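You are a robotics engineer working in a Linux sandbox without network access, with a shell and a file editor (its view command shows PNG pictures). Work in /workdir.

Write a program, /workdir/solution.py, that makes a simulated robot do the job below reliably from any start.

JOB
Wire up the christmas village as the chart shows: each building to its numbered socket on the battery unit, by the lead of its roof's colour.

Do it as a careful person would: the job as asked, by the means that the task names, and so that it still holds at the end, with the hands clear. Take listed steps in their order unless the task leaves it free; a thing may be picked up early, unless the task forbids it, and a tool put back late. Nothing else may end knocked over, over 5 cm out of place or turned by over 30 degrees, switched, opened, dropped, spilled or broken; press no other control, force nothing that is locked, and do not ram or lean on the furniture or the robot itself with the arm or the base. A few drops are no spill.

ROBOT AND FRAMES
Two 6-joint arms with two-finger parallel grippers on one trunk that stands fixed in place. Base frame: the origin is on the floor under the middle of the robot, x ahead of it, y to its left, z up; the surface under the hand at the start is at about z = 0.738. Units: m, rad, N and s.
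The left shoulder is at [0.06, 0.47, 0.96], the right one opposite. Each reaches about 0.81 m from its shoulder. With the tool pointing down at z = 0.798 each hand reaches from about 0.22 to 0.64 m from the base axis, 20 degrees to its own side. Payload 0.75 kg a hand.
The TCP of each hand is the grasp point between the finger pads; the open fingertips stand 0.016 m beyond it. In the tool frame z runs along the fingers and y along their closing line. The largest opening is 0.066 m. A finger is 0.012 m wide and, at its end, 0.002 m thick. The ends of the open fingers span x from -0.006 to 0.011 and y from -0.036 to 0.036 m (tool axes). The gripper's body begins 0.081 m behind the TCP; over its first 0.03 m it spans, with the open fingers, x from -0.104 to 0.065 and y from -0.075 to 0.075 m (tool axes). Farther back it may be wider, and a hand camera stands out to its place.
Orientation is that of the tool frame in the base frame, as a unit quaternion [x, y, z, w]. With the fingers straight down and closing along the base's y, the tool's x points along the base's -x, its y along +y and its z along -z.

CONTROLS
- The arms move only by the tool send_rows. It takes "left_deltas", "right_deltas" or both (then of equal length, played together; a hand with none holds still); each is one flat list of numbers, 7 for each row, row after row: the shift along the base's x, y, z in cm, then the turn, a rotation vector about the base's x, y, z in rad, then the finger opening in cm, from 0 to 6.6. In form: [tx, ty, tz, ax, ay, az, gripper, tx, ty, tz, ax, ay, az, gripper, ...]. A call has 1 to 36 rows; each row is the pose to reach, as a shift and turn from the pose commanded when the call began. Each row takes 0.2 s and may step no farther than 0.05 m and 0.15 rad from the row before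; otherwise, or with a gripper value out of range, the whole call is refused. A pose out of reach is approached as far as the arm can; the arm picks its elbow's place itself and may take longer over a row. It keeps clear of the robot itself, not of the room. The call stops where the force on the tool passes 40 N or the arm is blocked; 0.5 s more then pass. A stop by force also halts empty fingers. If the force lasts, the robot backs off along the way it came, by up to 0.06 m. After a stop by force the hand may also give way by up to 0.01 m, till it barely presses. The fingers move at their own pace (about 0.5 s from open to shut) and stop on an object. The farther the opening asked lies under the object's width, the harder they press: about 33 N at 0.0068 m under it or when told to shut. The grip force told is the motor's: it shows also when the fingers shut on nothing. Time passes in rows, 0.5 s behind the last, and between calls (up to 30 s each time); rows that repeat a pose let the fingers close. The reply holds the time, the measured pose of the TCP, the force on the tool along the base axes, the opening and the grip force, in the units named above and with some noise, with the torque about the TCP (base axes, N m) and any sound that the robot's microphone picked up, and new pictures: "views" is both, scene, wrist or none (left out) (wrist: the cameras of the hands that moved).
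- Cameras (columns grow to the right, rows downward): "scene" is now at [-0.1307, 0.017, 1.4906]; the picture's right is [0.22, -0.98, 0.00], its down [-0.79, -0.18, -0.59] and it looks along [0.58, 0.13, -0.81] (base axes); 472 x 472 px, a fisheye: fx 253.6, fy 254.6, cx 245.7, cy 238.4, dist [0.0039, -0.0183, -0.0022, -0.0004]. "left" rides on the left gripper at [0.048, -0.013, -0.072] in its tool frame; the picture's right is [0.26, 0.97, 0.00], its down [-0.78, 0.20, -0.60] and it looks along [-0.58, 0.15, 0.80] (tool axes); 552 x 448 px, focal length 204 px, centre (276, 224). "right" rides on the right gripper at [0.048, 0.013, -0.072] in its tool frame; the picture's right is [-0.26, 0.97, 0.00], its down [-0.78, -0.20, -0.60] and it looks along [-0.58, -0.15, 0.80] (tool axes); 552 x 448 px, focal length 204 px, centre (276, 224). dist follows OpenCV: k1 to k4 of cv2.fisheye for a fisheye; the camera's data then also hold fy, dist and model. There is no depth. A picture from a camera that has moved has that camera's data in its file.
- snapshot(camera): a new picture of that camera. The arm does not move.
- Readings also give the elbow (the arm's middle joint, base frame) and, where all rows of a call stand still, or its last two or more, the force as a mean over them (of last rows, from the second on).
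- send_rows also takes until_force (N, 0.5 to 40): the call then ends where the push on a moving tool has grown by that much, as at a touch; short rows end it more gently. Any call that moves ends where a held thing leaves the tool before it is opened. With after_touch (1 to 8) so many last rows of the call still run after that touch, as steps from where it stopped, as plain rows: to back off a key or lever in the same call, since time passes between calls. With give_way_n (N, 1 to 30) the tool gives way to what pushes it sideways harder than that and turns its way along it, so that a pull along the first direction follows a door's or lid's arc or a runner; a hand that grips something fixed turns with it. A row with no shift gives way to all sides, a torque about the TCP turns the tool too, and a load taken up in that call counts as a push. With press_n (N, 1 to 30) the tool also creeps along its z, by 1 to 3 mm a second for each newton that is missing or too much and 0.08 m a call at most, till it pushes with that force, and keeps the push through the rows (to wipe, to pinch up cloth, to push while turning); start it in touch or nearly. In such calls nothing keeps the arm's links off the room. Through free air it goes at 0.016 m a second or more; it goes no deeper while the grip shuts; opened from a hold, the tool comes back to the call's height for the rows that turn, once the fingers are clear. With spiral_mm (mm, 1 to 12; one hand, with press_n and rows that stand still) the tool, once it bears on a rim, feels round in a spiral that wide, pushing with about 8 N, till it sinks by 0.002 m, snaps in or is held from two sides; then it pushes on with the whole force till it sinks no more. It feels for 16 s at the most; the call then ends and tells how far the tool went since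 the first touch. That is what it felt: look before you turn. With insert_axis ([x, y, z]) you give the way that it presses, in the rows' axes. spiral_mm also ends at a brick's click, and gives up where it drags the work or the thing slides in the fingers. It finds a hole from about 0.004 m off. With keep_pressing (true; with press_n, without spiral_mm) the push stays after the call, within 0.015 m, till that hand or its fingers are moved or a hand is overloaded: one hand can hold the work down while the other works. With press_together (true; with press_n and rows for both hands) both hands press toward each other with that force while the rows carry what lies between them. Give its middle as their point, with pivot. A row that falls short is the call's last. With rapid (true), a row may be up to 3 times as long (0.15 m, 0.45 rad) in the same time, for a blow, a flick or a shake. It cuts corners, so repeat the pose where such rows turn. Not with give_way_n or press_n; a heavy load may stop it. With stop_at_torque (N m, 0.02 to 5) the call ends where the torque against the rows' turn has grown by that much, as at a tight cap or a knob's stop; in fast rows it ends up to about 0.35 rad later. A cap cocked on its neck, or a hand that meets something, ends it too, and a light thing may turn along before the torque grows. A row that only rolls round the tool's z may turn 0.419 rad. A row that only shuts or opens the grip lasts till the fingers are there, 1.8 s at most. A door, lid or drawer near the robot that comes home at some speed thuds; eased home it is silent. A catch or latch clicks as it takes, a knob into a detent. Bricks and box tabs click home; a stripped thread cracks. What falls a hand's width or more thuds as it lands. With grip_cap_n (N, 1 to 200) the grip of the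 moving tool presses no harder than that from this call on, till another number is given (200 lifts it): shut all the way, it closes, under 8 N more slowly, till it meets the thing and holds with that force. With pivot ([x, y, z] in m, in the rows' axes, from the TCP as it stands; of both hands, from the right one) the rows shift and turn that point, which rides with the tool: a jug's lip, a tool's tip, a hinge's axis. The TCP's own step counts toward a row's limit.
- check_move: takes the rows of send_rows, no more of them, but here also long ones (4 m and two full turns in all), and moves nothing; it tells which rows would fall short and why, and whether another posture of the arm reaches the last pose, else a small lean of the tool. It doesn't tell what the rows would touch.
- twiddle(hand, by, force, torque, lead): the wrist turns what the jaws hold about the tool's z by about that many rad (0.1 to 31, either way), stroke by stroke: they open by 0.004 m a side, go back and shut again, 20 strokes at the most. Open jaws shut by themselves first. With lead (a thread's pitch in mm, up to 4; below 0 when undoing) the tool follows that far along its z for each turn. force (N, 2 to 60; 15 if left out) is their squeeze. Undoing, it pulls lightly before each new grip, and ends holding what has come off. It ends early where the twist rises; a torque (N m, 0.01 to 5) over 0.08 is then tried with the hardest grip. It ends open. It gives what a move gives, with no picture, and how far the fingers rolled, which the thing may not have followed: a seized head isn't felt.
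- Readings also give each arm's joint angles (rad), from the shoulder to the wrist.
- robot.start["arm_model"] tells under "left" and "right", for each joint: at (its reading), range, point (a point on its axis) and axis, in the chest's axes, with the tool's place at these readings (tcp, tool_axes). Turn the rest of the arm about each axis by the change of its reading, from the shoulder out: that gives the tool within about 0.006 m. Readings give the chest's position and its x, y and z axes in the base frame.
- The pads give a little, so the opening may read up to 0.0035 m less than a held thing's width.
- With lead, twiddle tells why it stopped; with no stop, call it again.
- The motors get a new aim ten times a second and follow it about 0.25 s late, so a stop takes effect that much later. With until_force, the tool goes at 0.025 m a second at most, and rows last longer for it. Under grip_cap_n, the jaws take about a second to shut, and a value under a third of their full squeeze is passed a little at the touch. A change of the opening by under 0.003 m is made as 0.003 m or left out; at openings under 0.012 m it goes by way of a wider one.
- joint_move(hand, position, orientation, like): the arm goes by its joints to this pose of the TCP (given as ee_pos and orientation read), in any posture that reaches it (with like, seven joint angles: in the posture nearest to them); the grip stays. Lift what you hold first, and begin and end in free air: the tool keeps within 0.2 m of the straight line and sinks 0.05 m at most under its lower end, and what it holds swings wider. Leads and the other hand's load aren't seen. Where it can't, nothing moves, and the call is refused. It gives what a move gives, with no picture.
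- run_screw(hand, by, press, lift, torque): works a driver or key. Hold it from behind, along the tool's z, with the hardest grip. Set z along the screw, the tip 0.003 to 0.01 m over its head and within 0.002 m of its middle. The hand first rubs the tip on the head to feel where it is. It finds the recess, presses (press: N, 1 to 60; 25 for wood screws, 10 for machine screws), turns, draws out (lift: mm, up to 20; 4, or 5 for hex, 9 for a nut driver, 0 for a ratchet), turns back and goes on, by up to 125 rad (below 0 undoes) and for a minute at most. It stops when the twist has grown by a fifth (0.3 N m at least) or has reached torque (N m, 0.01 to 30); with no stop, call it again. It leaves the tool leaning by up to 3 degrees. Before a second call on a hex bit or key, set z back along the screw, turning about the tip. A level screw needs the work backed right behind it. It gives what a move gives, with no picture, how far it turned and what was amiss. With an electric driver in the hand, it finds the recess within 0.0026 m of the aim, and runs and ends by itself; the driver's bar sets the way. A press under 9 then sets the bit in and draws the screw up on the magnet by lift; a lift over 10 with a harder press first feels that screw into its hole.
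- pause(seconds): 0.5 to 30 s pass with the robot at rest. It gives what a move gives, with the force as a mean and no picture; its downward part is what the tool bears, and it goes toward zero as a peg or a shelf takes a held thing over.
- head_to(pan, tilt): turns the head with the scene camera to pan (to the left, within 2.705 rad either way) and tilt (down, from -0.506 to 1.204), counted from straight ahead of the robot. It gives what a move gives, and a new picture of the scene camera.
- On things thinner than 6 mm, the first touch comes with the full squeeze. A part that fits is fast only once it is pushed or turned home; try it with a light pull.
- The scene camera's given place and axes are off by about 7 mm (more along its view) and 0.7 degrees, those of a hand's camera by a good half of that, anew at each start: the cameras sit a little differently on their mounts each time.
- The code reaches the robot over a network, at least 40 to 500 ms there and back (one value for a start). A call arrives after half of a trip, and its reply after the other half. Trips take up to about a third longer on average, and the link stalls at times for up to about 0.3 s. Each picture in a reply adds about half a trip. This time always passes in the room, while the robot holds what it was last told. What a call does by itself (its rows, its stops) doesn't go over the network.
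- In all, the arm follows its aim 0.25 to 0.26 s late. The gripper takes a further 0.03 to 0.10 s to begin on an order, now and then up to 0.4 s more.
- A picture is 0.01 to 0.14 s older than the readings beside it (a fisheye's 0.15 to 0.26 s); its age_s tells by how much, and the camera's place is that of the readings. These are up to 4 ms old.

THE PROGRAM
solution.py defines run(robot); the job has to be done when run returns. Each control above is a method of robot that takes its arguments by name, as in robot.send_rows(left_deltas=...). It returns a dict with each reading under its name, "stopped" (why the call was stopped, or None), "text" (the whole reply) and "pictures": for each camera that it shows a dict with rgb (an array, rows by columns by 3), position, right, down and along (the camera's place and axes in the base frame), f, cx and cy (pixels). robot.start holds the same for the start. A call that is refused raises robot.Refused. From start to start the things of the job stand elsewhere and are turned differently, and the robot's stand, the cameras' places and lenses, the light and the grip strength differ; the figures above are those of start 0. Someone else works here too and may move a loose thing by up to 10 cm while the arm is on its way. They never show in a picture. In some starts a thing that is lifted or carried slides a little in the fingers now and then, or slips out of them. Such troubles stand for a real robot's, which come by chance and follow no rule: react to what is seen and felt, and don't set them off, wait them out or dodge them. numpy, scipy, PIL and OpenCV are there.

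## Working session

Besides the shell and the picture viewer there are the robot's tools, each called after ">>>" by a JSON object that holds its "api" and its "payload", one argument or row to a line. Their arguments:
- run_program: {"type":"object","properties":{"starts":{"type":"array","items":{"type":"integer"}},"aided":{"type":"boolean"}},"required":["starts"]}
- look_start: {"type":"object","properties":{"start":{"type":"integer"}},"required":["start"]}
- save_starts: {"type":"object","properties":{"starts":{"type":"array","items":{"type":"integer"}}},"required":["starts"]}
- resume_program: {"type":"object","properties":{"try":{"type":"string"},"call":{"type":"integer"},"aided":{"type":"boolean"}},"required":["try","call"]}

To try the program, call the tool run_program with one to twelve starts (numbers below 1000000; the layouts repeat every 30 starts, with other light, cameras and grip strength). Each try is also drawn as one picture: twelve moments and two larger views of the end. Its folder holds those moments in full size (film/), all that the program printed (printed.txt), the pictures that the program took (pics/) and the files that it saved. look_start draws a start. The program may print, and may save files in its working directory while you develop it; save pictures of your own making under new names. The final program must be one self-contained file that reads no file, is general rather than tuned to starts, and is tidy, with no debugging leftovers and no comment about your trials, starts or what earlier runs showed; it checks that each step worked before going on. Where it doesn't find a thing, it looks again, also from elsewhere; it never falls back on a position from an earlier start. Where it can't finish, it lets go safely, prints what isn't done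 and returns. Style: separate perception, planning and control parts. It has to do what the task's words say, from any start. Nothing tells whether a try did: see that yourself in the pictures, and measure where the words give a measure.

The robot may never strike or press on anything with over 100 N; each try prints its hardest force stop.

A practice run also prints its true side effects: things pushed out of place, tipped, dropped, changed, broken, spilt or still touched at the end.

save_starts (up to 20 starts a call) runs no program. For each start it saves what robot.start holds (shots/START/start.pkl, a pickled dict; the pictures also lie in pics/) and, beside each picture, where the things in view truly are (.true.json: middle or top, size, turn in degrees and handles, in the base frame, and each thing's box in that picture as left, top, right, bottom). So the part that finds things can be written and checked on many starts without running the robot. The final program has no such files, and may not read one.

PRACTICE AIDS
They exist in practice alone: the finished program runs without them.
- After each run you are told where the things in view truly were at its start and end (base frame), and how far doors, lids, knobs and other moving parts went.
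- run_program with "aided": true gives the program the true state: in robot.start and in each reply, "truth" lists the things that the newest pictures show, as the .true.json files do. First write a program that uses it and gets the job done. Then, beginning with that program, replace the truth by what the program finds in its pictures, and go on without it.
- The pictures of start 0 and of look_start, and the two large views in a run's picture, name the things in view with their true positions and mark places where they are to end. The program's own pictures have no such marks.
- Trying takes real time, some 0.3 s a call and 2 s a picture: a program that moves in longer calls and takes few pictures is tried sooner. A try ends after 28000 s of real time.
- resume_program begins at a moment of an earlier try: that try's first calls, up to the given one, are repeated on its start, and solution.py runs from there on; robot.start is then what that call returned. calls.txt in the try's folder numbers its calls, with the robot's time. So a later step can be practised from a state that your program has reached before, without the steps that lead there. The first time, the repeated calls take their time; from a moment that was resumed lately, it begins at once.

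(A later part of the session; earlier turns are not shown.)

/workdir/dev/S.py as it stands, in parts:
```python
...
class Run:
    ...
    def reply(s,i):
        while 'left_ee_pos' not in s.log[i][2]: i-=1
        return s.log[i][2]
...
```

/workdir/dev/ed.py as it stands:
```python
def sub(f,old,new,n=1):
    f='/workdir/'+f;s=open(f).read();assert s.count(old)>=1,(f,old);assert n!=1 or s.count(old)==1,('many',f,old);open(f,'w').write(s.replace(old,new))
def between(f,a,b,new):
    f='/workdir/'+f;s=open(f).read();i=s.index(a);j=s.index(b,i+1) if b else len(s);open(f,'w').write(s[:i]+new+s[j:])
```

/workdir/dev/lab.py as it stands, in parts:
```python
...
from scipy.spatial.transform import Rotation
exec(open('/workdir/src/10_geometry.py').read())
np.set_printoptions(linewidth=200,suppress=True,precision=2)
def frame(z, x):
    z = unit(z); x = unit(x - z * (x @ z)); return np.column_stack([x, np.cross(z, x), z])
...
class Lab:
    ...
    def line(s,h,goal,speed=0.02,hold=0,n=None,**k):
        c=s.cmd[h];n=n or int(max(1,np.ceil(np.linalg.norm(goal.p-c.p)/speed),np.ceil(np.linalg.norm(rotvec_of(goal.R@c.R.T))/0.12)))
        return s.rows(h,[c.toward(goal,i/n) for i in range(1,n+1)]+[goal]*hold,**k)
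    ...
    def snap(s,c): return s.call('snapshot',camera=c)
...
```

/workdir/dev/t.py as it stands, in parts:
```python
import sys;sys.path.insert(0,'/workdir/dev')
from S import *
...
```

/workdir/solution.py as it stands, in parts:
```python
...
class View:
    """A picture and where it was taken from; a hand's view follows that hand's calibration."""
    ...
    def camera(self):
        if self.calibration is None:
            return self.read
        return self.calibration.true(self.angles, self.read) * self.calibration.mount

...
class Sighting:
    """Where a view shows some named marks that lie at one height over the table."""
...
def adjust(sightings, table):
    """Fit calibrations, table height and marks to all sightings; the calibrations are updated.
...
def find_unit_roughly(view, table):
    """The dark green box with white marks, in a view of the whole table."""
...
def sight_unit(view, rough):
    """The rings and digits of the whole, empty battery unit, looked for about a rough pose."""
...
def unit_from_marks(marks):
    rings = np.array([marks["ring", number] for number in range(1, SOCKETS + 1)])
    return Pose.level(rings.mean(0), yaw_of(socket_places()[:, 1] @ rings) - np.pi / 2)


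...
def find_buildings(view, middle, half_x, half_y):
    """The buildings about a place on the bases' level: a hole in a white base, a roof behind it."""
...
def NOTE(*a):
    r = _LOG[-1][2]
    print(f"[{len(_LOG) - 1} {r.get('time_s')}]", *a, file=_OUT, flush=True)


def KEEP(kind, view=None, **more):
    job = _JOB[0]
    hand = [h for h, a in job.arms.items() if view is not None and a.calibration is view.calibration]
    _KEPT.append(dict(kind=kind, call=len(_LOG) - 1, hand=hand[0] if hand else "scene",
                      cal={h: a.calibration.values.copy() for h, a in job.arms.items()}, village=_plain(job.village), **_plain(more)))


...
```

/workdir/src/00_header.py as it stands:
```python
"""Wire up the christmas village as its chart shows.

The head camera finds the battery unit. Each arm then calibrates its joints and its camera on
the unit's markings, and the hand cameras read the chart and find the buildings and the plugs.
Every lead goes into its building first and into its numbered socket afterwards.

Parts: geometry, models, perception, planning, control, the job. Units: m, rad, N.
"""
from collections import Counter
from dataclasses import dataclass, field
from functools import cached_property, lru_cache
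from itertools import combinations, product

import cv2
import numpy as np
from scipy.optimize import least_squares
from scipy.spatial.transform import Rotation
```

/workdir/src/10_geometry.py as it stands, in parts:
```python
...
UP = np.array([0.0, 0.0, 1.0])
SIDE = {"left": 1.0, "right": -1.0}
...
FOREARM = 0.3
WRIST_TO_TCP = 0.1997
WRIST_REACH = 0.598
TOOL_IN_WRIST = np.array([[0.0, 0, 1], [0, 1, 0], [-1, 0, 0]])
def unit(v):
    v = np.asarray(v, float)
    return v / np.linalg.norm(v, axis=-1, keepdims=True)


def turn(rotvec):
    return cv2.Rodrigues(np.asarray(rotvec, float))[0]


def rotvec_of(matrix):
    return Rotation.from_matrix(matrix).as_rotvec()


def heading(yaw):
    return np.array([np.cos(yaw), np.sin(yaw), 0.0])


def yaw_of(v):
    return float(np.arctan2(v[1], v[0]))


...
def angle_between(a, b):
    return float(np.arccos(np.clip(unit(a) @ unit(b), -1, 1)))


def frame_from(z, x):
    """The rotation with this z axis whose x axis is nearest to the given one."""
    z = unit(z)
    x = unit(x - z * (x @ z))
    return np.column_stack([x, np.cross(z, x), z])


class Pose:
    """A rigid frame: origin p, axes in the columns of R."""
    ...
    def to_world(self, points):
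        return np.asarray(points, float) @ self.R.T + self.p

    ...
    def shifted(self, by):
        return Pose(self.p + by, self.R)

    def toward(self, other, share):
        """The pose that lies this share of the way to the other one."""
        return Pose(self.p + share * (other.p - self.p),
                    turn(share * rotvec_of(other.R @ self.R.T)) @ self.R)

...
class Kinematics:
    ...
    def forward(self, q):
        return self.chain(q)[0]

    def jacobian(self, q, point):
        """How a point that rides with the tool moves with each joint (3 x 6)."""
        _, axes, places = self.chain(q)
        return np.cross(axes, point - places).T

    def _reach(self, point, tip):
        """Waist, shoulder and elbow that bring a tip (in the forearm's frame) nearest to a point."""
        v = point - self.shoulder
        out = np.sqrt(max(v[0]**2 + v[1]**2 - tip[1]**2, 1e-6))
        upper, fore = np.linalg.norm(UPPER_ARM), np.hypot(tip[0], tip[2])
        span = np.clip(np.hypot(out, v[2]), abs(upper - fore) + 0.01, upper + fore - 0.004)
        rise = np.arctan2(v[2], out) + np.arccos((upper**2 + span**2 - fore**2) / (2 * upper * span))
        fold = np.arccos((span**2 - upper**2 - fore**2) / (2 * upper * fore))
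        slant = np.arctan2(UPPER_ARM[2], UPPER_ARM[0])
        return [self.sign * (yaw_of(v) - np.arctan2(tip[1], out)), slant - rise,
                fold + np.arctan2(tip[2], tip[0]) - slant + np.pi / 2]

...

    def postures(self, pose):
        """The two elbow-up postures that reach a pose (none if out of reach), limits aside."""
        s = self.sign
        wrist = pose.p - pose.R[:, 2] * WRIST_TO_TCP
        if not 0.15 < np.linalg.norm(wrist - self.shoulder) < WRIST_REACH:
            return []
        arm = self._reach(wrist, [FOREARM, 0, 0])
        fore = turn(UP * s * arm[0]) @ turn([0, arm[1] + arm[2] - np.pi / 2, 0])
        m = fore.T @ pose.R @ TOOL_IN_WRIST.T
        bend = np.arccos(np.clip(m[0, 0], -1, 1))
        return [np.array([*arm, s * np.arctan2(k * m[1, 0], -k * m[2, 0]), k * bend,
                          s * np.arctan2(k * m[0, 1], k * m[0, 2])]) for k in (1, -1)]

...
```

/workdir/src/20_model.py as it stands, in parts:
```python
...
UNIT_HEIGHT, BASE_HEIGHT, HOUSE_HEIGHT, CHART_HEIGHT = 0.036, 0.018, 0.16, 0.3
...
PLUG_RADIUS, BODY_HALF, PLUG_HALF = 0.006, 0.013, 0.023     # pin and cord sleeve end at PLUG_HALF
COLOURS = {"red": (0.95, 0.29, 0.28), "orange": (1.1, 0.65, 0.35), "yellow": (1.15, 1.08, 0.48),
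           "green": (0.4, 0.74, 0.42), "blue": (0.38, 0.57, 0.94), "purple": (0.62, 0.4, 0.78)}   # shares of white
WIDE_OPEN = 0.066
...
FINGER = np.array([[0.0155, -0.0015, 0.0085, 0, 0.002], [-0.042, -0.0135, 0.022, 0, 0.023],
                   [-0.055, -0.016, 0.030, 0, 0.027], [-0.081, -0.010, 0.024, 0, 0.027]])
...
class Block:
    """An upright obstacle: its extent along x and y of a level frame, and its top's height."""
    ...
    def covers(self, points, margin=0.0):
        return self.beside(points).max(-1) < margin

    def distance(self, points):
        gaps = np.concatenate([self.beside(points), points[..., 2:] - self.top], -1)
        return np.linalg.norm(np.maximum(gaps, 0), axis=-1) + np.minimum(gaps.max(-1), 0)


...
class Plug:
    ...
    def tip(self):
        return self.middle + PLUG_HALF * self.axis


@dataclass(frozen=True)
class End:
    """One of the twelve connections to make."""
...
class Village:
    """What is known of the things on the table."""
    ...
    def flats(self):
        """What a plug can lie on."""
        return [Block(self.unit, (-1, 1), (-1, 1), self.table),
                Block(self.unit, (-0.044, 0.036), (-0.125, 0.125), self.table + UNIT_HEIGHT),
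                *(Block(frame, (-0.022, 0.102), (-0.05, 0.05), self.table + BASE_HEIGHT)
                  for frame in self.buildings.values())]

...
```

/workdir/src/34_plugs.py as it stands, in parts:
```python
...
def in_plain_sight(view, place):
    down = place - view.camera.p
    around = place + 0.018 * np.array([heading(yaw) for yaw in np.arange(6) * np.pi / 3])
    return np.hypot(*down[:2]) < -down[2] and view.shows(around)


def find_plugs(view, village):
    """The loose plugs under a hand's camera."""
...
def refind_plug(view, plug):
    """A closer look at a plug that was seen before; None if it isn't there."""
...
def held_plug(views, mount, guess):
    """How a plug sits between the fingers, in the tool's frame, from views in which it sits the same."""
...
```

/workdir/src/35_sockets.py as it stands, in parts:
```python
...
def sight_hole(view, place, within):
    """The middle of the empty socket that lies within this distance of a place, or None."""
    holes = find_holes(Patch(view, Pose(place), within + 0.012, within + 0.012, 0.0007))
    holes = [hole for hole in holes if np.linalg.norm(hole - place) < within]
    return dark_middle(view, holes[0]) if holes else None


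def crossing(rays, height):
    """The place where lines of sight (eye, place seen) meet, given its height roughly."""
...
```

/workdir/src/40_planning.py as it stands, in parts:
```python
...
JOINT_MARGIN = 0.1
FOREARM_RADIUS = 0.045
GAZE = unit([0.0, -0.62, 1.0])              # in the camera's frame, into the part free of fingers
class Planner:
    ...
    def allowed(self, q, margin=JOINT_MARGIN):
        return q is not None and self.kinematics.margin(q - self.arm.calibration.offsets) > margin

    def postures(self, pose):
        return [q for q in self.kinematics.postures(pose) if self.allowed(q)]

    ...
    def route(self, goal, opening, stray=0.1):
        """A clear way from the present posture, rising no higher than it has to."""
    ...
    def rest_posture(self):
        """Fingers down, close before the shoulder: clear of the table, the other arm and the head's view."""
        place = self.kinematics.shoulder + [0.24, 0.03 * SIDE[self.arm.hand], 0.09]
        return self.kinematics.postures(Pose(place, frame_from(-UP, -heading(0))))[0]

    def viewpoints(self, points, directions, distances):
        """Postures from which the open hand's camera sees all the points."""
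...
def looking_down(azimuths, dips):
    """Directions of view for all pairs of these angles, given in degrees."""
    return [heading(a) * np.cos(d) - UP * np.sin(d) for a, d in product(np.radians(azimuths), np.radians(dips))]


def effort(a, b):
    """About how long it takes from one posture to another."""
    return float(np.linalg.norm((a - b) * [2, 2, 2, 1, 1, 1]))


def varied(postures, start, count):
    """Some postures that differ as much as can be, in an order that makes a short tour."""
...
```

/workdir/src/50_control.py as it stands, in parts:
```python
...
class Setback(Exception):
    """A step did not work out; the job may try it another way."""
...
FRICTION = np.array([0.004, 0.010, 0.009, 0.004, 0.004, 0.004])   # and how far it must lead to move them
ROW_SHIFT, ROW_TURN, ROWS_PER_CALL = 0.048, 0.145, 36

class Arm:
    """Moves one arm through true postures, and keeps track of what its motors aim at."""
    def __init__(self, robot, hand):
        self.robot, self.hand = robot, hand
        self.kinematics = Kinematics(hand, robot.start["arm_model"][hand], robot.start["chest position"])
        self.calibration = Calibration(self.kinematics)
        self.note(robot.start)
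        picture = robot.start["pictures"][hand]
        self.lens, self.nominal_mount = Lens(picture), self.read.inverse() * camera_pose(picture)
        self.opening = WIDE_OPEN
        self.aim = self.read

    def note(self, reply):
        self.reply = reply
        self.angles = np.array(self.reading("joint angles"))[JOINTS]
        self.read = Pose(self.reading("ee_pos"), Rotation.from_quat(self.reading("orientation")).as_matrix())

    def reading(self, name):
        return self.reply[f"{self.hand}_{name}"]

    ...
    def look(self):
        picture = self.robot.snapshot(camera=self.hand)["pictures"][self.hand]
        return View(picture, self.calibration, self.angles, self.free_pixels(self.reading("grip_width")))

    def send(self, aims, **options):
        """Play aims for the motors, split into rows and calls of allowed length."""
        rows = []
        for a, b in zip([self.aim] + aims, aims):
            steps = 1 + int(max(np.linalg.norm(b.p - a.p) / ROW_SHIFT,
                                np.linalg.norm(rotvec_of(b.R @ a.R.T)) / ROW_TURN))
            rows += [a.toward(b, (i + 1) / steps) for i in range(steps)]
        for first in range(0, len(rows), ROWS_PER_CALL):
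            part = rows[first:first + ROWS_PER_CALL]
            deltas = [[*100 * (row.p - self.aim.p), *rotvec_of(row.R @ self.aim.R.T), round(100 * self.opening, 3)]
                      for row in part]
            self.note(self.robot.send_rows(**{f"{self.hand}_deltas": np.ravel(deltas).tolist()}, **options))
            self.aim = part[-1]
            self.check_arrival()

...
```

```bash
cd /workdir && cat > src/42_grasps.py <<'E'
# ----------------------------------------------------------------------------
# Planning: how to take a plug and how to put it in
# ----------------------------------------------------------------------------
# The fingers take a lying plug from behind, at a slant. Tipped by a right angle, the hand then
# holds it pin down, with the camera looking at pin and socket.

FINGERTIP = np.array([FINGER[0, 1], 0, FINGER[0, 0]])       # the edge that touches the table
DIPS = np.radians([48, 53, 57])
SKEWS = np.radians([0, 13, -13, 26, -26])
RELEASE_OPENING = 0.024
TETHER = 0.36                               # how far from its seated end a lead's other plug may be laid


@dataclass
class Grasp:
    """The fingers' slant below the level, and their turn against the plug, which shutting undoes."""
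    dip: float
    skew: float = 0.0

    @property
    def opening(self):
        return 0.026 + 0.01 * abs(self.skew)

    def held(self, colour):
        axis = np.array([np.sin(self.dip), 0, np.cos(self.dip)])
        return Plug(colour, FINGERTIP + PLUG_RADIUS * np.cross([0, 1, 0], axis) + 0.0005 * axis, axis)

    def pose(self, plug, back=0.0, up=0.0):
        along = heading(yaw_of(plug.axis) + self.skew)
        axes = frame_from(along * np.cos(self.dip) - UP * np.sin(self.dip), UP)
        return Pose(plug.middle - axes @ self.held(plug.colour).middle - back * along + up * UP, axes)

    def way(self, plug):
        return [self.pose(plug, 0.03, 0.055), self.pose(plug, 0, 0.018), self.pose(plug)]


@dataclass
class Insertion:
    """The direction in which the fingers lean while they put a plug in."""
    azimuth: float

    def pose(self, held, hole, back=0.0, up=0.0):
        """With the pin's tip so far before and over the hole."""
        along = heading(self.azimuth)
        axes = frame_from(-UP, along) @ frame_from(held.axis, UP).T
        return Pose(hole - back * along + up * UP - axes @ held.tip, axes)

    def way(self, held, hole):
        return [self.pose(held, hole, 0.04, 0.06), self.pose(held, hole, 0, 0.045),
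                self.pose(held, hole, 0, BODY_HALF - PLUG_HALF)]


@dataclass
class Option:
    """A grasp or an insertion, the posture in which it begins, and how poor a choice it is."""
    move: object
    posture: np.ndarray
    cost: float


class PlugPlanner(Planner):
    def rated(self, move, way, opening, blocks, cost):
        """The options for going along these poses in free space."""
        stretch = max(self.kinematics.stretch(pose) for pose in way)
        if stretch > 0.596 or not all(map(self.in_front, way)):
            return []
        options = []
        for first in self.postures(way[0]):
            path = [self.kinematics.nearest(pose, first) for pose in way]
            bend = min(q[4] * np.sign(first[4]) for q in path)
            if bend < 0.2 or not all(map(self.allowed, path)):
                continue
            clearance = min(self.clearance(q, opening, blocks) for q in path)
            if clearance > 0.001:
                shortfalls = np.array([0.01 - clearance, 0.45 - bend, stretch - 0.565, stretch - 0.585])
                options.append(Option(move, first, cost + np.maximum(shortfalls, 0) @ [500, 8, 40, 150]))
        return options

    def obstacles(self, place, give):
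        """The obstacles, with the top at this place lowered, as the fingertips are meant to come near it."""
        under = max((flat for flat in self.village.flats() if flat.covers(place)), key=lambda flat: flat.top)
        return [replace(block, top=block.top - give) if block.top == under.top and block.covers(place) else block
                for block in self.village.blocks()]

    def grasps(self, plug, dips=DIPS, skews=SKEWS):
        blocks = self.obstacles(plug.middle, 0.01) + [
            other.block() for other in self.village.loose
            if other.score and np.linalg.norm(other.middle - plug.middle) > 0.01]
        grasps = [Grasp(dip, skew) for dip, skew in product(dips, skews)]
        return [option for grasp in grasps for option in self.rated(
            grasp, grasp.way(plug), grasp.opening, blocks, 8 * (grasp.dip - DIPS[0]) + 5 * abs(grasp.skew))]

    def insertions(self, held, socket):
        blocks = self.obstacles(socket.p, 0.004)
        insertions = [Insertion(socket.yaw + aside) for aside in np.radians(np.arange(-90, 91, 6))]
        return [option for insertion in insertions for option in self.rated(
            insertion, insertion.way(held, socket.p), RELEASE_OPENING, blocks, (insertion.azimuth - socket.yaw)**2)]

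    def grasps_for(self, plug, socket):
        """The grasps after which this arm can put the plug into the socket, at the cost of both."""
        grasps = self.grasps(plug)
        after = {dip: self.insertions(Grasp(dip).held(plug.colour), socket) for dip in {g.move.dip for g in grasps}}
        return [replace(grasp, cost=grasp.cost + min(cost_from(grasp.posture, option) for option in after[grasp.move.dip]))
                for grasp in grasps if after[grasp.move.dip]]

    def reaches(self, colour, socket):
        return any(self.insertions(Grasp(dip).held(colour), socket) for dip in DIPS)

    def laying(self, colour, dip, taker):
        """A free place on the table for the held plug, where the other planner's arm (or this) can take it."""
        village, here = self.village, self.arm.pose.p
        anchors = [village.socket(end).p for end in village.seated if end.colour == colour]
        others = village.blocks()[1:] + [plug.block() for plug in village.loose if plug.score]
        places = [np.array([village.unit.p[0] + x, village.unit.p[1] + y, village.table + PLUG_RADIUS])
                  for x, y in product(np.arange(-0.12, 0.07, 0.02), np.arange(-0.3, 0.31, 0.03))]
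        places = [place for place in places if all(block.distance(place) > 0.04 for block in others)
                  and all(np.linalg.norm(place - anchor) < TETHER for anchor in anchors)]
        found = []
        for place in sorted(places, key=lambda place: np.linalg.norm(place - here)):
            for yaw in np.radians(np.arange(0, 360, 20)):
                plug = Plug(colour, place, heading(yaw), 1.0)
                taking = [option.cost for option in taker.grasps(plug, DIPS[:1], [0])]
                found += [(cost_from(self.arm.posture, option) + min(taking) + 10 * np.linalg.norm(place - here), plug, option)
                          for option in (self.grasps(plug, [dip], [0]) if taking else [])]
            if len(found) > 40:
                break
        return min(found, key=lambda entry: entry[0])[1:] if found else None


def cost_from(posture, option):
    return option.cost + 0.6 * effort(posture, option.posture)


def cheapest(options, posture):
    return min(options, key=lambda option: cost_from(posture, option), default=None)


def swung(pose, point, shift):
    """The tool's pose, turned about the wrist so that a point that rides with it shifts so in x and y."""
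    wrist = pose.p - pose.R[:, 2] * WRIST_TO_TCP
    lever = point - wrist
    swing = turn(np.cross(lever, np.r_[shift, -lever[:2] @ shift / lever[2]]) / (lever @ lever))
    return Pose(wrist + swing @ (pose.p - wrist), swing @ pose.R)
E
python3 - <<'E'
import sys;sys.path.insert(0,'/workdir/dev')
from ed import *
sub('src/00_header.py','dataclass, field','dataclass, field, replace')
f='src/10_geometry.py'
sub(f,'WRIST_REACH = 0.598','WRIST_REACH = 0.604')
sub(f,'upper + fore - 0.004','upper + fore - 0.001')
sub(f,'''    def postures(self, pose):''','''    def stretch(self, pose):
        """How far the wrist is from the shoulder."""
        return np.linalg.norm(pose.p - pose.R[:, 2] * WRIST_TO_TCP - self.shoulder)

    def postures(self, pose):''')
sub(f,'''        wrist = pose.p - pose.R[:, 2] * WRIST_TO_TCP
        if not 0.15 < np.linalg.norm(wrist - self.shoulder) < WRIST_REACH:
            return []
        arm = self._reach(wrist, [FOREARM, 0, 0])''','''        if not 0.15 < self.stretch(pose) < WRIST_REACH:
            return []
        arm = self._reach(pose.p - pose.R[:, 2] * WRIST_TO_TCP, [FOREARM, 0, 0])''')
f='src/40_planning.py'
sub(f,'''        return [q for q in self.kinematics.postures(pose) if self.allowed(q)]''','''        return [q for q in self.kinematics.postures(pose) if self.allowed(q) and self.kinematics.stretch(pose) < 0.596]''')
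sub('src/42_grasps.py','if stretch > 0.596 or','if stretch > MOST_STRETCH or')
sub(f,'< 0.596]','< MOST_STRETCH]');sub(f,'FOREARM_RADIUS = 0.045','MOST_STRETCH = 0.596\nFOREARM_RADIUS = 0.045')
sub('src/20_model.py','''        return self.middle + PLUG_HALF * self.axis
''','''        return self.middle + PLUG_HALF * self.axis

    def block(self):
        return Block(Pose.level(self.middle, yaw_of(self.axis)), (-0.02, 0.02), (-0.004, 0.004), self.middle[2] + 0.004)
''')
f='src/50_control.py'
between(f,'SAG =','ROW_SHIFT','''# By how much a joint's aim has to lead it: against the weight (per metre of lever), and against friction.
SAG = np.array([0, 0.041, 0.032, 0.075, 0.065, 0])
FRICTION = np.array([0.0042, -0.002, 0.008, 0.003, 0.003, 0.005])
LOAD_FRICTION = np.array([0, 0.028, 0, 0.02, 0.02, 0])
''')
sub(f,'''        self.aim = self.read

''','''        self.lead = np.zeros(6)
        self.aim = self.read

''')
between(f,'    def send(',None,'''    def lag(self, angles):
        """The lead that holds each joint, and how much more it takes to move it."""
        tool = self.kinematics.forward(angles)
        levers = self.kinematics.jacobian(angles, tool.p - 0.1 * tool.R[:, 2])[2]
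        return SAG * levers, FRICTION + LOAD_FRICTION * abs(levers)

    def send(self, aims, **options):
        """Play aims for the motors, split into rows and calls of allowed length."""
        rows = []
        for a, b in zip([self.aim] + aims, aims):
            steps = 1 + int(max(np.linalg.norm(b.p - a.p) / ROW_SHIFT,
                                np.linalg.norm(rotvec_of(b.R @ a.R.T)) / ROW_TURN))
            rows += [a.toward(b, (i + 1) / steps) for i in range(steps)]
        for first in range(0, len(rows), ROWS_PER_CALL):
            part = rows[first:first + ROWS_PER_CALL]
            deltas = [[*100 * (row.p - self.aim.p), *rotvec_of(row.R @ self.aim.R.T), 100 * self.opening] for row in part]
            self.note(self.robot.send_rows(**{f"{self.hand}_deltas": np.round(deltas, 5).ravel().tolist()}, **options))
            self.aim = part[-1]
            self.check_arrival()

    def check_arrival(self):
        trouble = self.reply["stopped"] or next((key for key in self.reply if "out of reach" in key), None)
        if trouble:
            self.relax()
            raise Setback(f"the {self.hand} arm did not arrive: {trouble}")

    def relax(self):
        """After a stop or a push, the motors aim at where the arm stands."""
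        self.aim = self.kinematics.forward(self.angles + self.lag(self.angles)[0])

    def travel(self, path):
        """Go by the joints from one posture to the next."""
        for posture in path:
            angles = posture - self.calibration.offsets
            sag, friction = self.lag(angles)
            angles = angles + sag + 0.8 * friction * np.sign(angles - self.angles)
            aim = self.kinematics.forward(angles)
            try:
                self.note(self.robot.joint_move(hand=self.hand, position=aim.p.tolist(),
                                                orientation=Rotation.from_matrix(aim.R).as_quat().tolist(),
                                                like=np.insert(angles, 2, 0).tolist()))
            except self.robot.Refused as refusal:
                raise Setback(f"the {self.hand} arm can't go there: {refusal}") from None
            self.aim = aim
            self.check_arrival()
        self.note(self.robot.pause(seconds=0.5))

    def glide(self, goal, pace=0.012):
        """Go straight to a pose near by, at so many metres a row, leading each joint by what it lags."""
        start, nearest = self.pose, self.kinematics.nearest
        count = 1 + int(max(np.linalg.norm(goal.p - start.p) / pace, np.linalg.norm(rotvec_of(goal.R @ start.R.T)) / 0.07))
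        path = [nearest(start.toward(goal, k / count), self.posture) for k in range(count + 1)]
        if any(q is None for q in path):
            raise Setback(f"it is out of the {self.hand} arm's reach")
        aimed, (sag, friction) = nearest(self.aim, self.angles), self.lag(self.angles)
        lead = np.zeros(6) if aimed is None else np.clip(aimed - self.angles - sag, -1.3 * friction, 1.3 * friction)
        moving = np.ptp(path, axis=0) > 0.0006
        aims = []
        for before, q in zip(path, path[1:]):
            angles, direction = self.angles + q - path[0], np.sign(q - before)
            sag, friction = self.lag(angles)
            lead = np.where(moving, direction * np.maximum(friction, direction * lead), lead)
            aims.append(self.kinematics.forward(angles + sag + lead))
        self.send(aims + aims[-1:] * 2)
        NOTE("  glide", np.round((self.pose.p - goal.p) * 1e3, 1), np.round((path[-1] - path[0]) * 1e3), np.round((self.posture - path[-1]) * 1e3))

    def grip(self, opening):
        self.opening = opening
        self.send([self.aim] * 3)

    def press(self, force, rows, **options):
        """Push straight down; tells whether something was heard to snap."""
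        self.send([self.aim] * rows, press_n=force, insert_axis=[0, 0, -1], **options)
        self.relax()
        return "snap" in str(self.reply.get("heard"))

    def holds_plug(self):
        return self.opening == 0 and abs(self.reading("grip_width") - 0.0108) < 0.002
''')
sub(f,'''        self.lead = np.zeros(6)
''','')
E
cat > src/55_handling.py <<'E'
# ----------------------------------------------------------------------------
# Control: one hand at work
# ----------------------------------------------------------------------------

class Hand:
    """Looks at things with one arm, takes plugs, lays them down and plugs them in."""

    def __init__(self, arm, village):
        self.arm, self.village = arm, village
        self.planner = PlugPlanner(arm, village)
        self.held = None
        self.parked = False

    def go(self, posture):
        path = self.planner.route(posture, self.held)
        if path is None:
            raise Setback(f"there is no clear way for the {self.arm.hand} arm")
        self.parked = False
        self.arm.travel(path)
        NOTE(" go", self.arm.hand, len(path), np.round(np.degrees(posture)))

    def park(self):
        if not self.parked:
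            self.go(self.planner.rest_posture())
            self.parked = True

    def look_at(self, points, directions, distances):
        """A view of all these points, or None."""
        postures = self.planner.viewpoints(points, directions, distances)
        if not postures:
            return None
        self.go(min(postures, key=lambda q: effort(q, self.arm.posture)))
        if self.arm.opening != WIDE_OPEN:
            self.arm.grip(WIDE_OPEN)
        return self.arm.look()

    def pick(self, plug, option):
        arm, grasp = self.arm, option.move
        NOTE("PICK", arm.hand, plug, np.degrees([grasp.dip, grasp.skew]), option.cost)
        arm.grip(grasp.opening)
        self.go(option.posture)
        for up in (0.018, -0.005):
            view = arm.look()
            found = refind_plug(view, plug)
            KEEP("pick", view, plug=plug, found=found)
            if found is None or angle_between(found.axis, plug.axis) > 0.4:
                raise Setback(f"the {plug.colour} plug is not where it was seen")
            NOTE("  refound", np.round((found.middle - plug.middle) * 1e3, 1), round(np.degrees(angle_between(found.axis, plug.axis)), 1), round(found.score, 2))
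            plug = found
            arm.glide(grasp.pose(plug, 0, up), 0.012 if up > 0 else 0.005)
        arm.grip(0)
        NOTE("  shut", arm.reading("grip_width"), arm.reading("finger_force"), np.round((arm.pose.p - grasp.pose(plug).p) * 1e3, 1))
        if not arm.holds_plug():
            KEEP("miss", arm.look(), plug=plug)
            raise Setback(f"the fingers did not get the {plug.colour} plug alone")
        self.held = grasp.held(plug.colour)
        arm.glide(grasp.way(plug)[0])
        self.check_grip([arm.look()])

    def check_grip(self, views):
        if not self.arm.holds_plug():
            KEEP("lost", views[-1])
            raise Setback(f"the {self.held.colour} plug slipped")
        self.held = held_plug(views, self.arm.mount, self.held)
        NOTE("  held", np.round(self.held.middle * 1e3, 1), round(np.degrees(np.arctan2(self.held.axis[0], self.held.axis[2])), 1), round(self.held.score, 2))
        KEEP("held", views[-1], held=self.held, pose=self.arm.pose)

    def lay(self, taker):
        """Put the held plug down where that hand can take it."""
        arm = self.arm
        dip = np.clip(np.arctan2(self.held.axis[0], self.held.axis[2]), DIPS[0], DIPS[-1])
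        laying = self.planner.laying(self.held.colour, dip, taker.planner)
        if laying is None:
            raise Setback("there is no room to lay the plug down")
        plug, option = laying
        NOTE("LAY", arm.hand, plug)
        self.go(option.posture)
        arm.glide(option.move.pose(plug, 0, 0.018))
        arm.glide(option.move.pose(plug), 0.005)
        self.village.loose.append(plug)
        self.let_go()

    def let_go(self):
        arm = self.arm
        arm.grip(RELEASE_OPENING)
        self.held = None
        arm.glide(arm.pose.shifted(0.025 * UP - 0.05 * arm.pose.R[:, 2]))

    def plug_in(self, end):
        arm, socket = self.arm, self.village.socket(end)
        option = cheapest(self.planner.insertions(self.held, socket), arm.posture)
        if option is None:
            raise Setback(f"the {arm.hand} hand can't bring the plug to its socket")
        insertion = option.move
        NOTE("INSERT", end, socket.p, round(np.degrees(insertion.azimuth)), option.cost)
        self.go(option.posture)
        hole = self.close_in(insertion, socket.p)
        self.enter(insertion, hole)
        self.push_home(hole)
        self.let_go()
        self.village.seated.add(end)
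        KEEP("seated", arm.look(), hole=hole, end=end)

    def close_in(self, insertion, hole):
        """Bring the pin over the hole, looking at both on the way; gives the hole's place."""
        arm, views, rays, level = self.arm, [], [], hole[2]
        for up in (0.045, 0.012, 0.004):
            views.append(arm.look())
            self.check_grip(views[-1:])
            seen = sight_hole(views[-1], hole, 0.007 if rays else 0.014)
            KEEP("hole", views[-1], hole=hole, seen=seen)
            if seen is not None:
                rays.append((views[-1].camera.p, seen))
                NOTE("  hole", np.round((seen - hole) * 1e3, 1), np.round(crossing(rays, level) * 1e3, 1))
                hole = crossing(rays, level)
            elif not rays and len(views) > 1:
                raise Setback("the socket is not to be seen")
            arm.glide(insertion.pose(self.held, hole, 0, up), 0.012 if up > 0.01 else 0.004)
        return hole

    def tip_from(self, hole):
        return self.arm.pose.to_world(self.held.tip) - hole

    def enter(self, insertion, hole):
        arm = self.arm
        for _ in range(3):
            off = self.tip_from(hole)
            NOTE("  off", np.round(off * 1e3, 1))
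            if np.hypot(*off[:2]) < 0.0006:
                break
            arm.glide(swung(arm.pose, hole + off, -off[:2]))
        arm.glide(arm.pose.shifted(-self.tip_from(hole) - 0.009 * UP), 0.002)
        NOTE("  entered", np.round(self.tip_from(hole) * 1e3, 1), arm.reading("contact_force"))
        KEEP("entered", arm.look(), hole=hole, held=self.held, pose=arm.pose)
        if self.tip_from(hole)[2] > -0.004:
            snapped = arm.press(12, 1, spiral_mm=5)
            NOTE("  spiral", snapped, np.round(self.tip_from(hole) * 1e3, 1), [f"{k} {v}" for k, v in arm.reply.items() if k.startswith("the ")])
            KEEP("spiral", arm.look(), hole=hole, held=self.held, pose=arm.pose)

    def push_home(self, hole):
        arm = self.arm
        for force in (12, 16, 20, 24, 28):
            snapped = arm.press(force, 10)
            NOTE("  press", force, snapped, np.round(self.tip_from(hole) * 1e3, 1), arm.reading("contact_force"))
            if snapped:
                break
        self.check_grip([arm.look()])
        NOTE("  home", np.round(self.tip_from(hole) * 1e3, 1))
        if not snapped and self.tip_from(hole)[2] > -0.008:
            raise Setback("the plug did not go home")
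E
cat > src/58_survey.py <<'E'
# ----------------------------------------------------------------------------
# Control: looking round
# ----------------------------------------------------------------------------

def spread_about(middle, half_x, half_y, half_z=0.0):
    return middle + np.array(list(product((-1, 0, 1), repeat=3))) * [half_x, half_y, half_z]


class Survey:
    """Takes the cameras to the things and keeps the picture of the village up to date."""

    def __init__(self, robot, hands, village):
        self.robot, self.hands, self.village = robot, hands, village
        self.sightings, self.buildings_seen = [], []

    def use(self, hand):
        """Only one arm is over the table at a time."""
        for other in self.hands.values():
            if other is not hand:
                other.park()
        return hand

    def look_at(self, points, directions, distances, hand=None):
        """A view of the points by this hand, else by the nearer one if it can; None if there is none."""
        nearer_first = sorted(self.hands.values(), key=lambda hand: -SIDE[hand.arm.hand] * points[:, 1].mean()
                              - (0 if hand.parked else 0.1))
        for hand in [hand] if hand else nearer_first:
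            try:
                view = self.use(hand).look_at(points, directions, distances)
            except Setback as setback:
                NOTE("look failed", setback)
                continue
            if view:
                return view
        return None

    def first_look(self):
        village = self.village
        self.find_unit()
        for name in ("right", "left"):
            hand = self.use(self.hands[name])
            self.calibrate(hand)
            for aside in (0.36, 0.2, 0.02):
                self.look_for_buildings(village.unit.p + [0.15, SIDE[name] * aside, 0], hand)
        for ahead, aside in product((0.2, 0.1, 0.28), (0.44, 0.28, 0.1, -0.1, -0.28, -0.44)):
            if len({seen.colour for seen in self.buildings_seen}) < len(COLOURS):
                self.look_for_buildings(village.unit.p + [ahead, aside, 0])
        marks = self.fit()
        for colour in {seen.colour for seen in self.buildings_seen}:
            yaw = np.median([seen.frame.yaw for seen in self.buildings_seen if seen.colour == colour])
            village.buildings[colour] = Pose.level(marks[colour], yaw)
        if not village.buildings:
            raise Setback("no building was found")
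        self.read_chart()
        NOTE("survey", village.table, village.unit.p, {c: f.p for c, f in village.buildings.items()}, village.chart)

    def find_unit(self):
        self.use(None)
        for pan, tilt in ((0.0, 0.9), (0.4, 0.8), (-0.4, 0.8)):
            self.robot.head_to(pan=pan, tilt=tilt)
            view = View(self.robot.snapshot(camera="scene")["pictures"]["scene"])
            KEEP("scene", view)
            self.village.unit = find_unit_roughly(view, self.village.table)
            if self.village.unit:
                return
        raise Setback("the battery unit was not found")

    def calibrate(self, hand):
        """Look at the unit's markings from many sides, to learn the errors of an arm and its camera."""
        corners = self.village.unit.to_world(list(product((-0.05, 0.02), np.linspace(-0.125, 0.125, 6), [0])))
        sightings = []
        for distances in ((0.17, 0.22, 0.28), (0.25, 0.32)):
            postures = hand.planner.viewpoints(corners, looking_down(range(0, 360, 30), (42, 58, 75)), distances)
            for posture in varied(postures, hand.arm.posture, 11):
                try:
                    hand.go(posture)
                except Setback as setback:
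                    NOTE("cal failed", setback)
                    continue
                view = hand.arm.look()
                KEEP("cal", view)
                sightings += filter(None, [sight_unit(view, self.village.unit)])
            if len(sightings) >= 7:
                break
        if len(sightings) < 4:
            raise Setback(f"the {hand.arm.hand} camera can't make out the battery unit")
        self.sightings += sightings
        self.fit()

    def fit(self):
        self.village.table, marks, misfits = adjust(self.sightings, self.village.table)
        NOTE("fit", len(misfits), np.percentile(misfits, [50, 90, 100]))
        self.village.unit = unit_from_marks(marks)
        return marks

    def look_for_buildings(self, place, hand=None):
        place = np.r_[place[:2], self.village.table + BASE_HEIGHT]
        view = self.look_at(spread_about(place + [0.01, 0, 0.03], 0.07, 0.15, 0.03),
                            looking_down((-30, -15, 0, 15, 30), (50, 60)), (0.28, 0.33), hand)
        if view is None:
            return
        KEEP("houses", view)
        found = [seen for seen in find_buildings(view, place, 0.15, 0.3)
                 if np.linalg.norm(seen.frame.p - view.camera.p) < 0.45]
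        if found:
            self.buildings_seen += found
            self.sightings.append(Sighting(view, [seen.colour for seen in found], BASE_HEIGHT,
                                           np.array([seen.frame.p for seen in found])))
            view.calibration.white = np.median([seen.white for seen in self.buildings_seen
                                                if seen.view.calibration is view.calibration], 0)

    def read_chart(self):
        village = self.village
        middle = np.mean([frame.p for frame in village.buildings.values()], 0) + [0.24, 0, 0.13]
        for aside, up in product((0, 0.15, -0.15), (0, 0.06)):
            view = self.look_at(spread_about(middle + [0, aside, up], 0.02, 0.2, 0.12),
                                looking_down((-20, 0, 20), (30, 38)), (0.42, 0.48))
            KEEP("chart", view)
            village.chart = view and read_chart(view, middle + [0, aside, 0])
            if village.chart:
                return
        raise Setback("the chart could not be read")

    def look_for_plugs(self, place):
        """Look down on a place; plugs that should show there and don't are marked as gone."""
        village = self.village
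        view = self.look_at(spread_about(np.r_[place[:2], village.table], 0.05, 0.05),
                            looking_down(range(0, 360, 60), (75,)) + [-UP], (0.21, 0.26))
        if view is None:
            return []
        found = find_plugs(view, village)
        KEEP("leads", view, found=found)
        NOTE(" plugs at", place[:2], [(plug.colour, round(plug.score, 2)) for plug in found])
        for plug in village.loose:
            if in_plain_sight(view, plug.middle):
                plug.score = 0.0
        village.loose = found + [plug for plug in village.loose if not any(
            other.colour == plug.colour and (not plug.score or np.linalg.norm(other.middle - plug.middle) < 0.025)
            for other in found)]
        return found

    def find_lead(self, colour):
        """The loose plugs of a colour: looked for where they last were, then all over the table."""
        village = self.village
        known = sorted((plug for plug in village.loose if plug.colour == colour), key=lambda plug: -plug.score)
        side = np.sign(village.buildings[colour].p[1] - village.unit.p[1])
        likely = known[0].middle if known else village.unit.p + [-0.06, 0.18 * side, 0]
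        grid = [village.unit.p + [x, y, 0] for x, y in product((-0.13, 0.03, 0.13), np.arange(-0.45, 0.46, 0.15))]
        for place in [plug.middle for plug in known[:2]] + sorted(grid, key=lambda place: np.linalg.norm(place - likely)):
            plugs = [plug for plug in self.look_for_plugs(place) if plug.colour == colour]
            if plugs:
                return plugs
        raise Setback(f"no loose {colour} plug was found")
E
cat > src/60_job.py <<'E'
# ----------------------------------------------------------------------------
# The job
# ----------------------------------------------------------------------------

class Job:
    def __init__(self, robot):
        self.village = Village()
        self.arms = {name: Arm(robot, name) for name in SIDE}
        self.hands = {name: Hand(arm, self.village) for name, arm in self.arms.items()}
        self.survey = Survey(robot, self.hands, self.village)

    def run(self):
        self.survey.first_look()
        for _ in range(2):
            for end in working_order(self.village):
                for _ in range(2):
                    if end not in self.village.seated:
                        self.attempt(end)
        self.survey.use(None)
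        KEEP("scene", View(self.survey.robot.snapshot(camera="scene")["pictures"]["scene"]))
        print("seated", len(self.village.seated))

    def attempt(self, end):
        try:
            self.connect(end)
        except Setback as setback:
            print(f"{end}: {setback}")
            NOTE("SETBACK", end, setback)
            for hand in self.hands.values():
                self.recover(hand)
        KEEP("scene", View(self.survey.robot.snapshot(camera="scene")["pictures"]["scene"]))

    def recover(self, hand):
        try:
            if hand.held and hand.arm.holds_plug():
                hand.arm.glide(hand.arm.pose.shifted(0.04 * UP), 0.006)
                hand.lay(hand)
            elif not hand.parked:
                hand.let_go()
        except Setback as setback:
            NOTE("RECOVERY FAILED", setback)

    def connect(self, end):
        socket = self.village.socket(end)
        plugs = self.survey.find_lead(end.colour)
        if not self.take(plugs, lambda planner, plug: planner.grasps_for(plug, socket)):
            taker = next((hand for hand in self.hands.values() if hand.planner.reaches(end.colour, socket)), None)
            if taker is None or not self.take(plugs, PlugPlanner.grasps):
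                raise Setback("the plug or its socket is out of reach")
            self.holder().lay(taker)
            if not self.take(self.survey.find_lead(end.colour), lambda planner, plug: planner.grasps_for(plug, socket)):
                raise Setback("the plug is out of reach")
        self.holder().plug_in(end)

    def holder(self):
        return next(hand for hand in self.hands.values() if hand.held)

    def take(self, plugs, grasps):
        choices = [(option.cost - 3 * plug.score, hand, plug, option) for hand in self.hands.values()
                   for plug in plugs for option in grasps(hand.planner, plug)]
        if choices:
            _, hand, plug, option = min(choices, key=lambda choice: choice[0])
            plug.score = 0.0
            self.survey.use(hand).pick(plug, option)
        return bool(choices)


def run(robot):
    Job(robot).run()
E
cat >> src/42_grasps.py <<'E'


def working_order(village):
    """Buildings first, from the outside in, while the unit is still bare; then the sockets, so that
    a cord trails over as few empty ones as can be."""
    def aside(end):
        return village.socket(end).p[1] - village.unit.p[1]

    buildings = sorted((End(colour, False) for colour in village.buildings),
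                       key=lambda end: (aside(end) < 0, -abs(aside(end))))
    sides = {End(end.colour, True): np.sign(aside(end)) for end in buildings}
    return buildings + sorted(sides, key=lambda end: round(-sides[end] * aside(end), 3))
E
python3 - <<'E'
import sys;sys.path.insert(0,'/workdir/dev')
from ed import *
f='src/40_planning.py'
between(f,'    def route(','        heights =','''    def route(self, goal, held):
        """A clear way from the present posture; with a plug in the hand it keeps near the straight line."""
        start, blocks, opening = self.arm.posture, self.village.blocks(), self.arm.opening
        stray, room = (0.03, 0.04) if held else (0.1, 0.03)
        ends = [(self.kinematics.forward(q).p, q[3:]) for q in (start, goal)]
        wanted = min(room, *(self.clearance(q, opening, blocks) - 0.003 for q in (start, goal)))
''')
E
dev/build.sh && python3 -m pyflakes solution.py 2>/dev/null | head
```

```text
1719 lines
```

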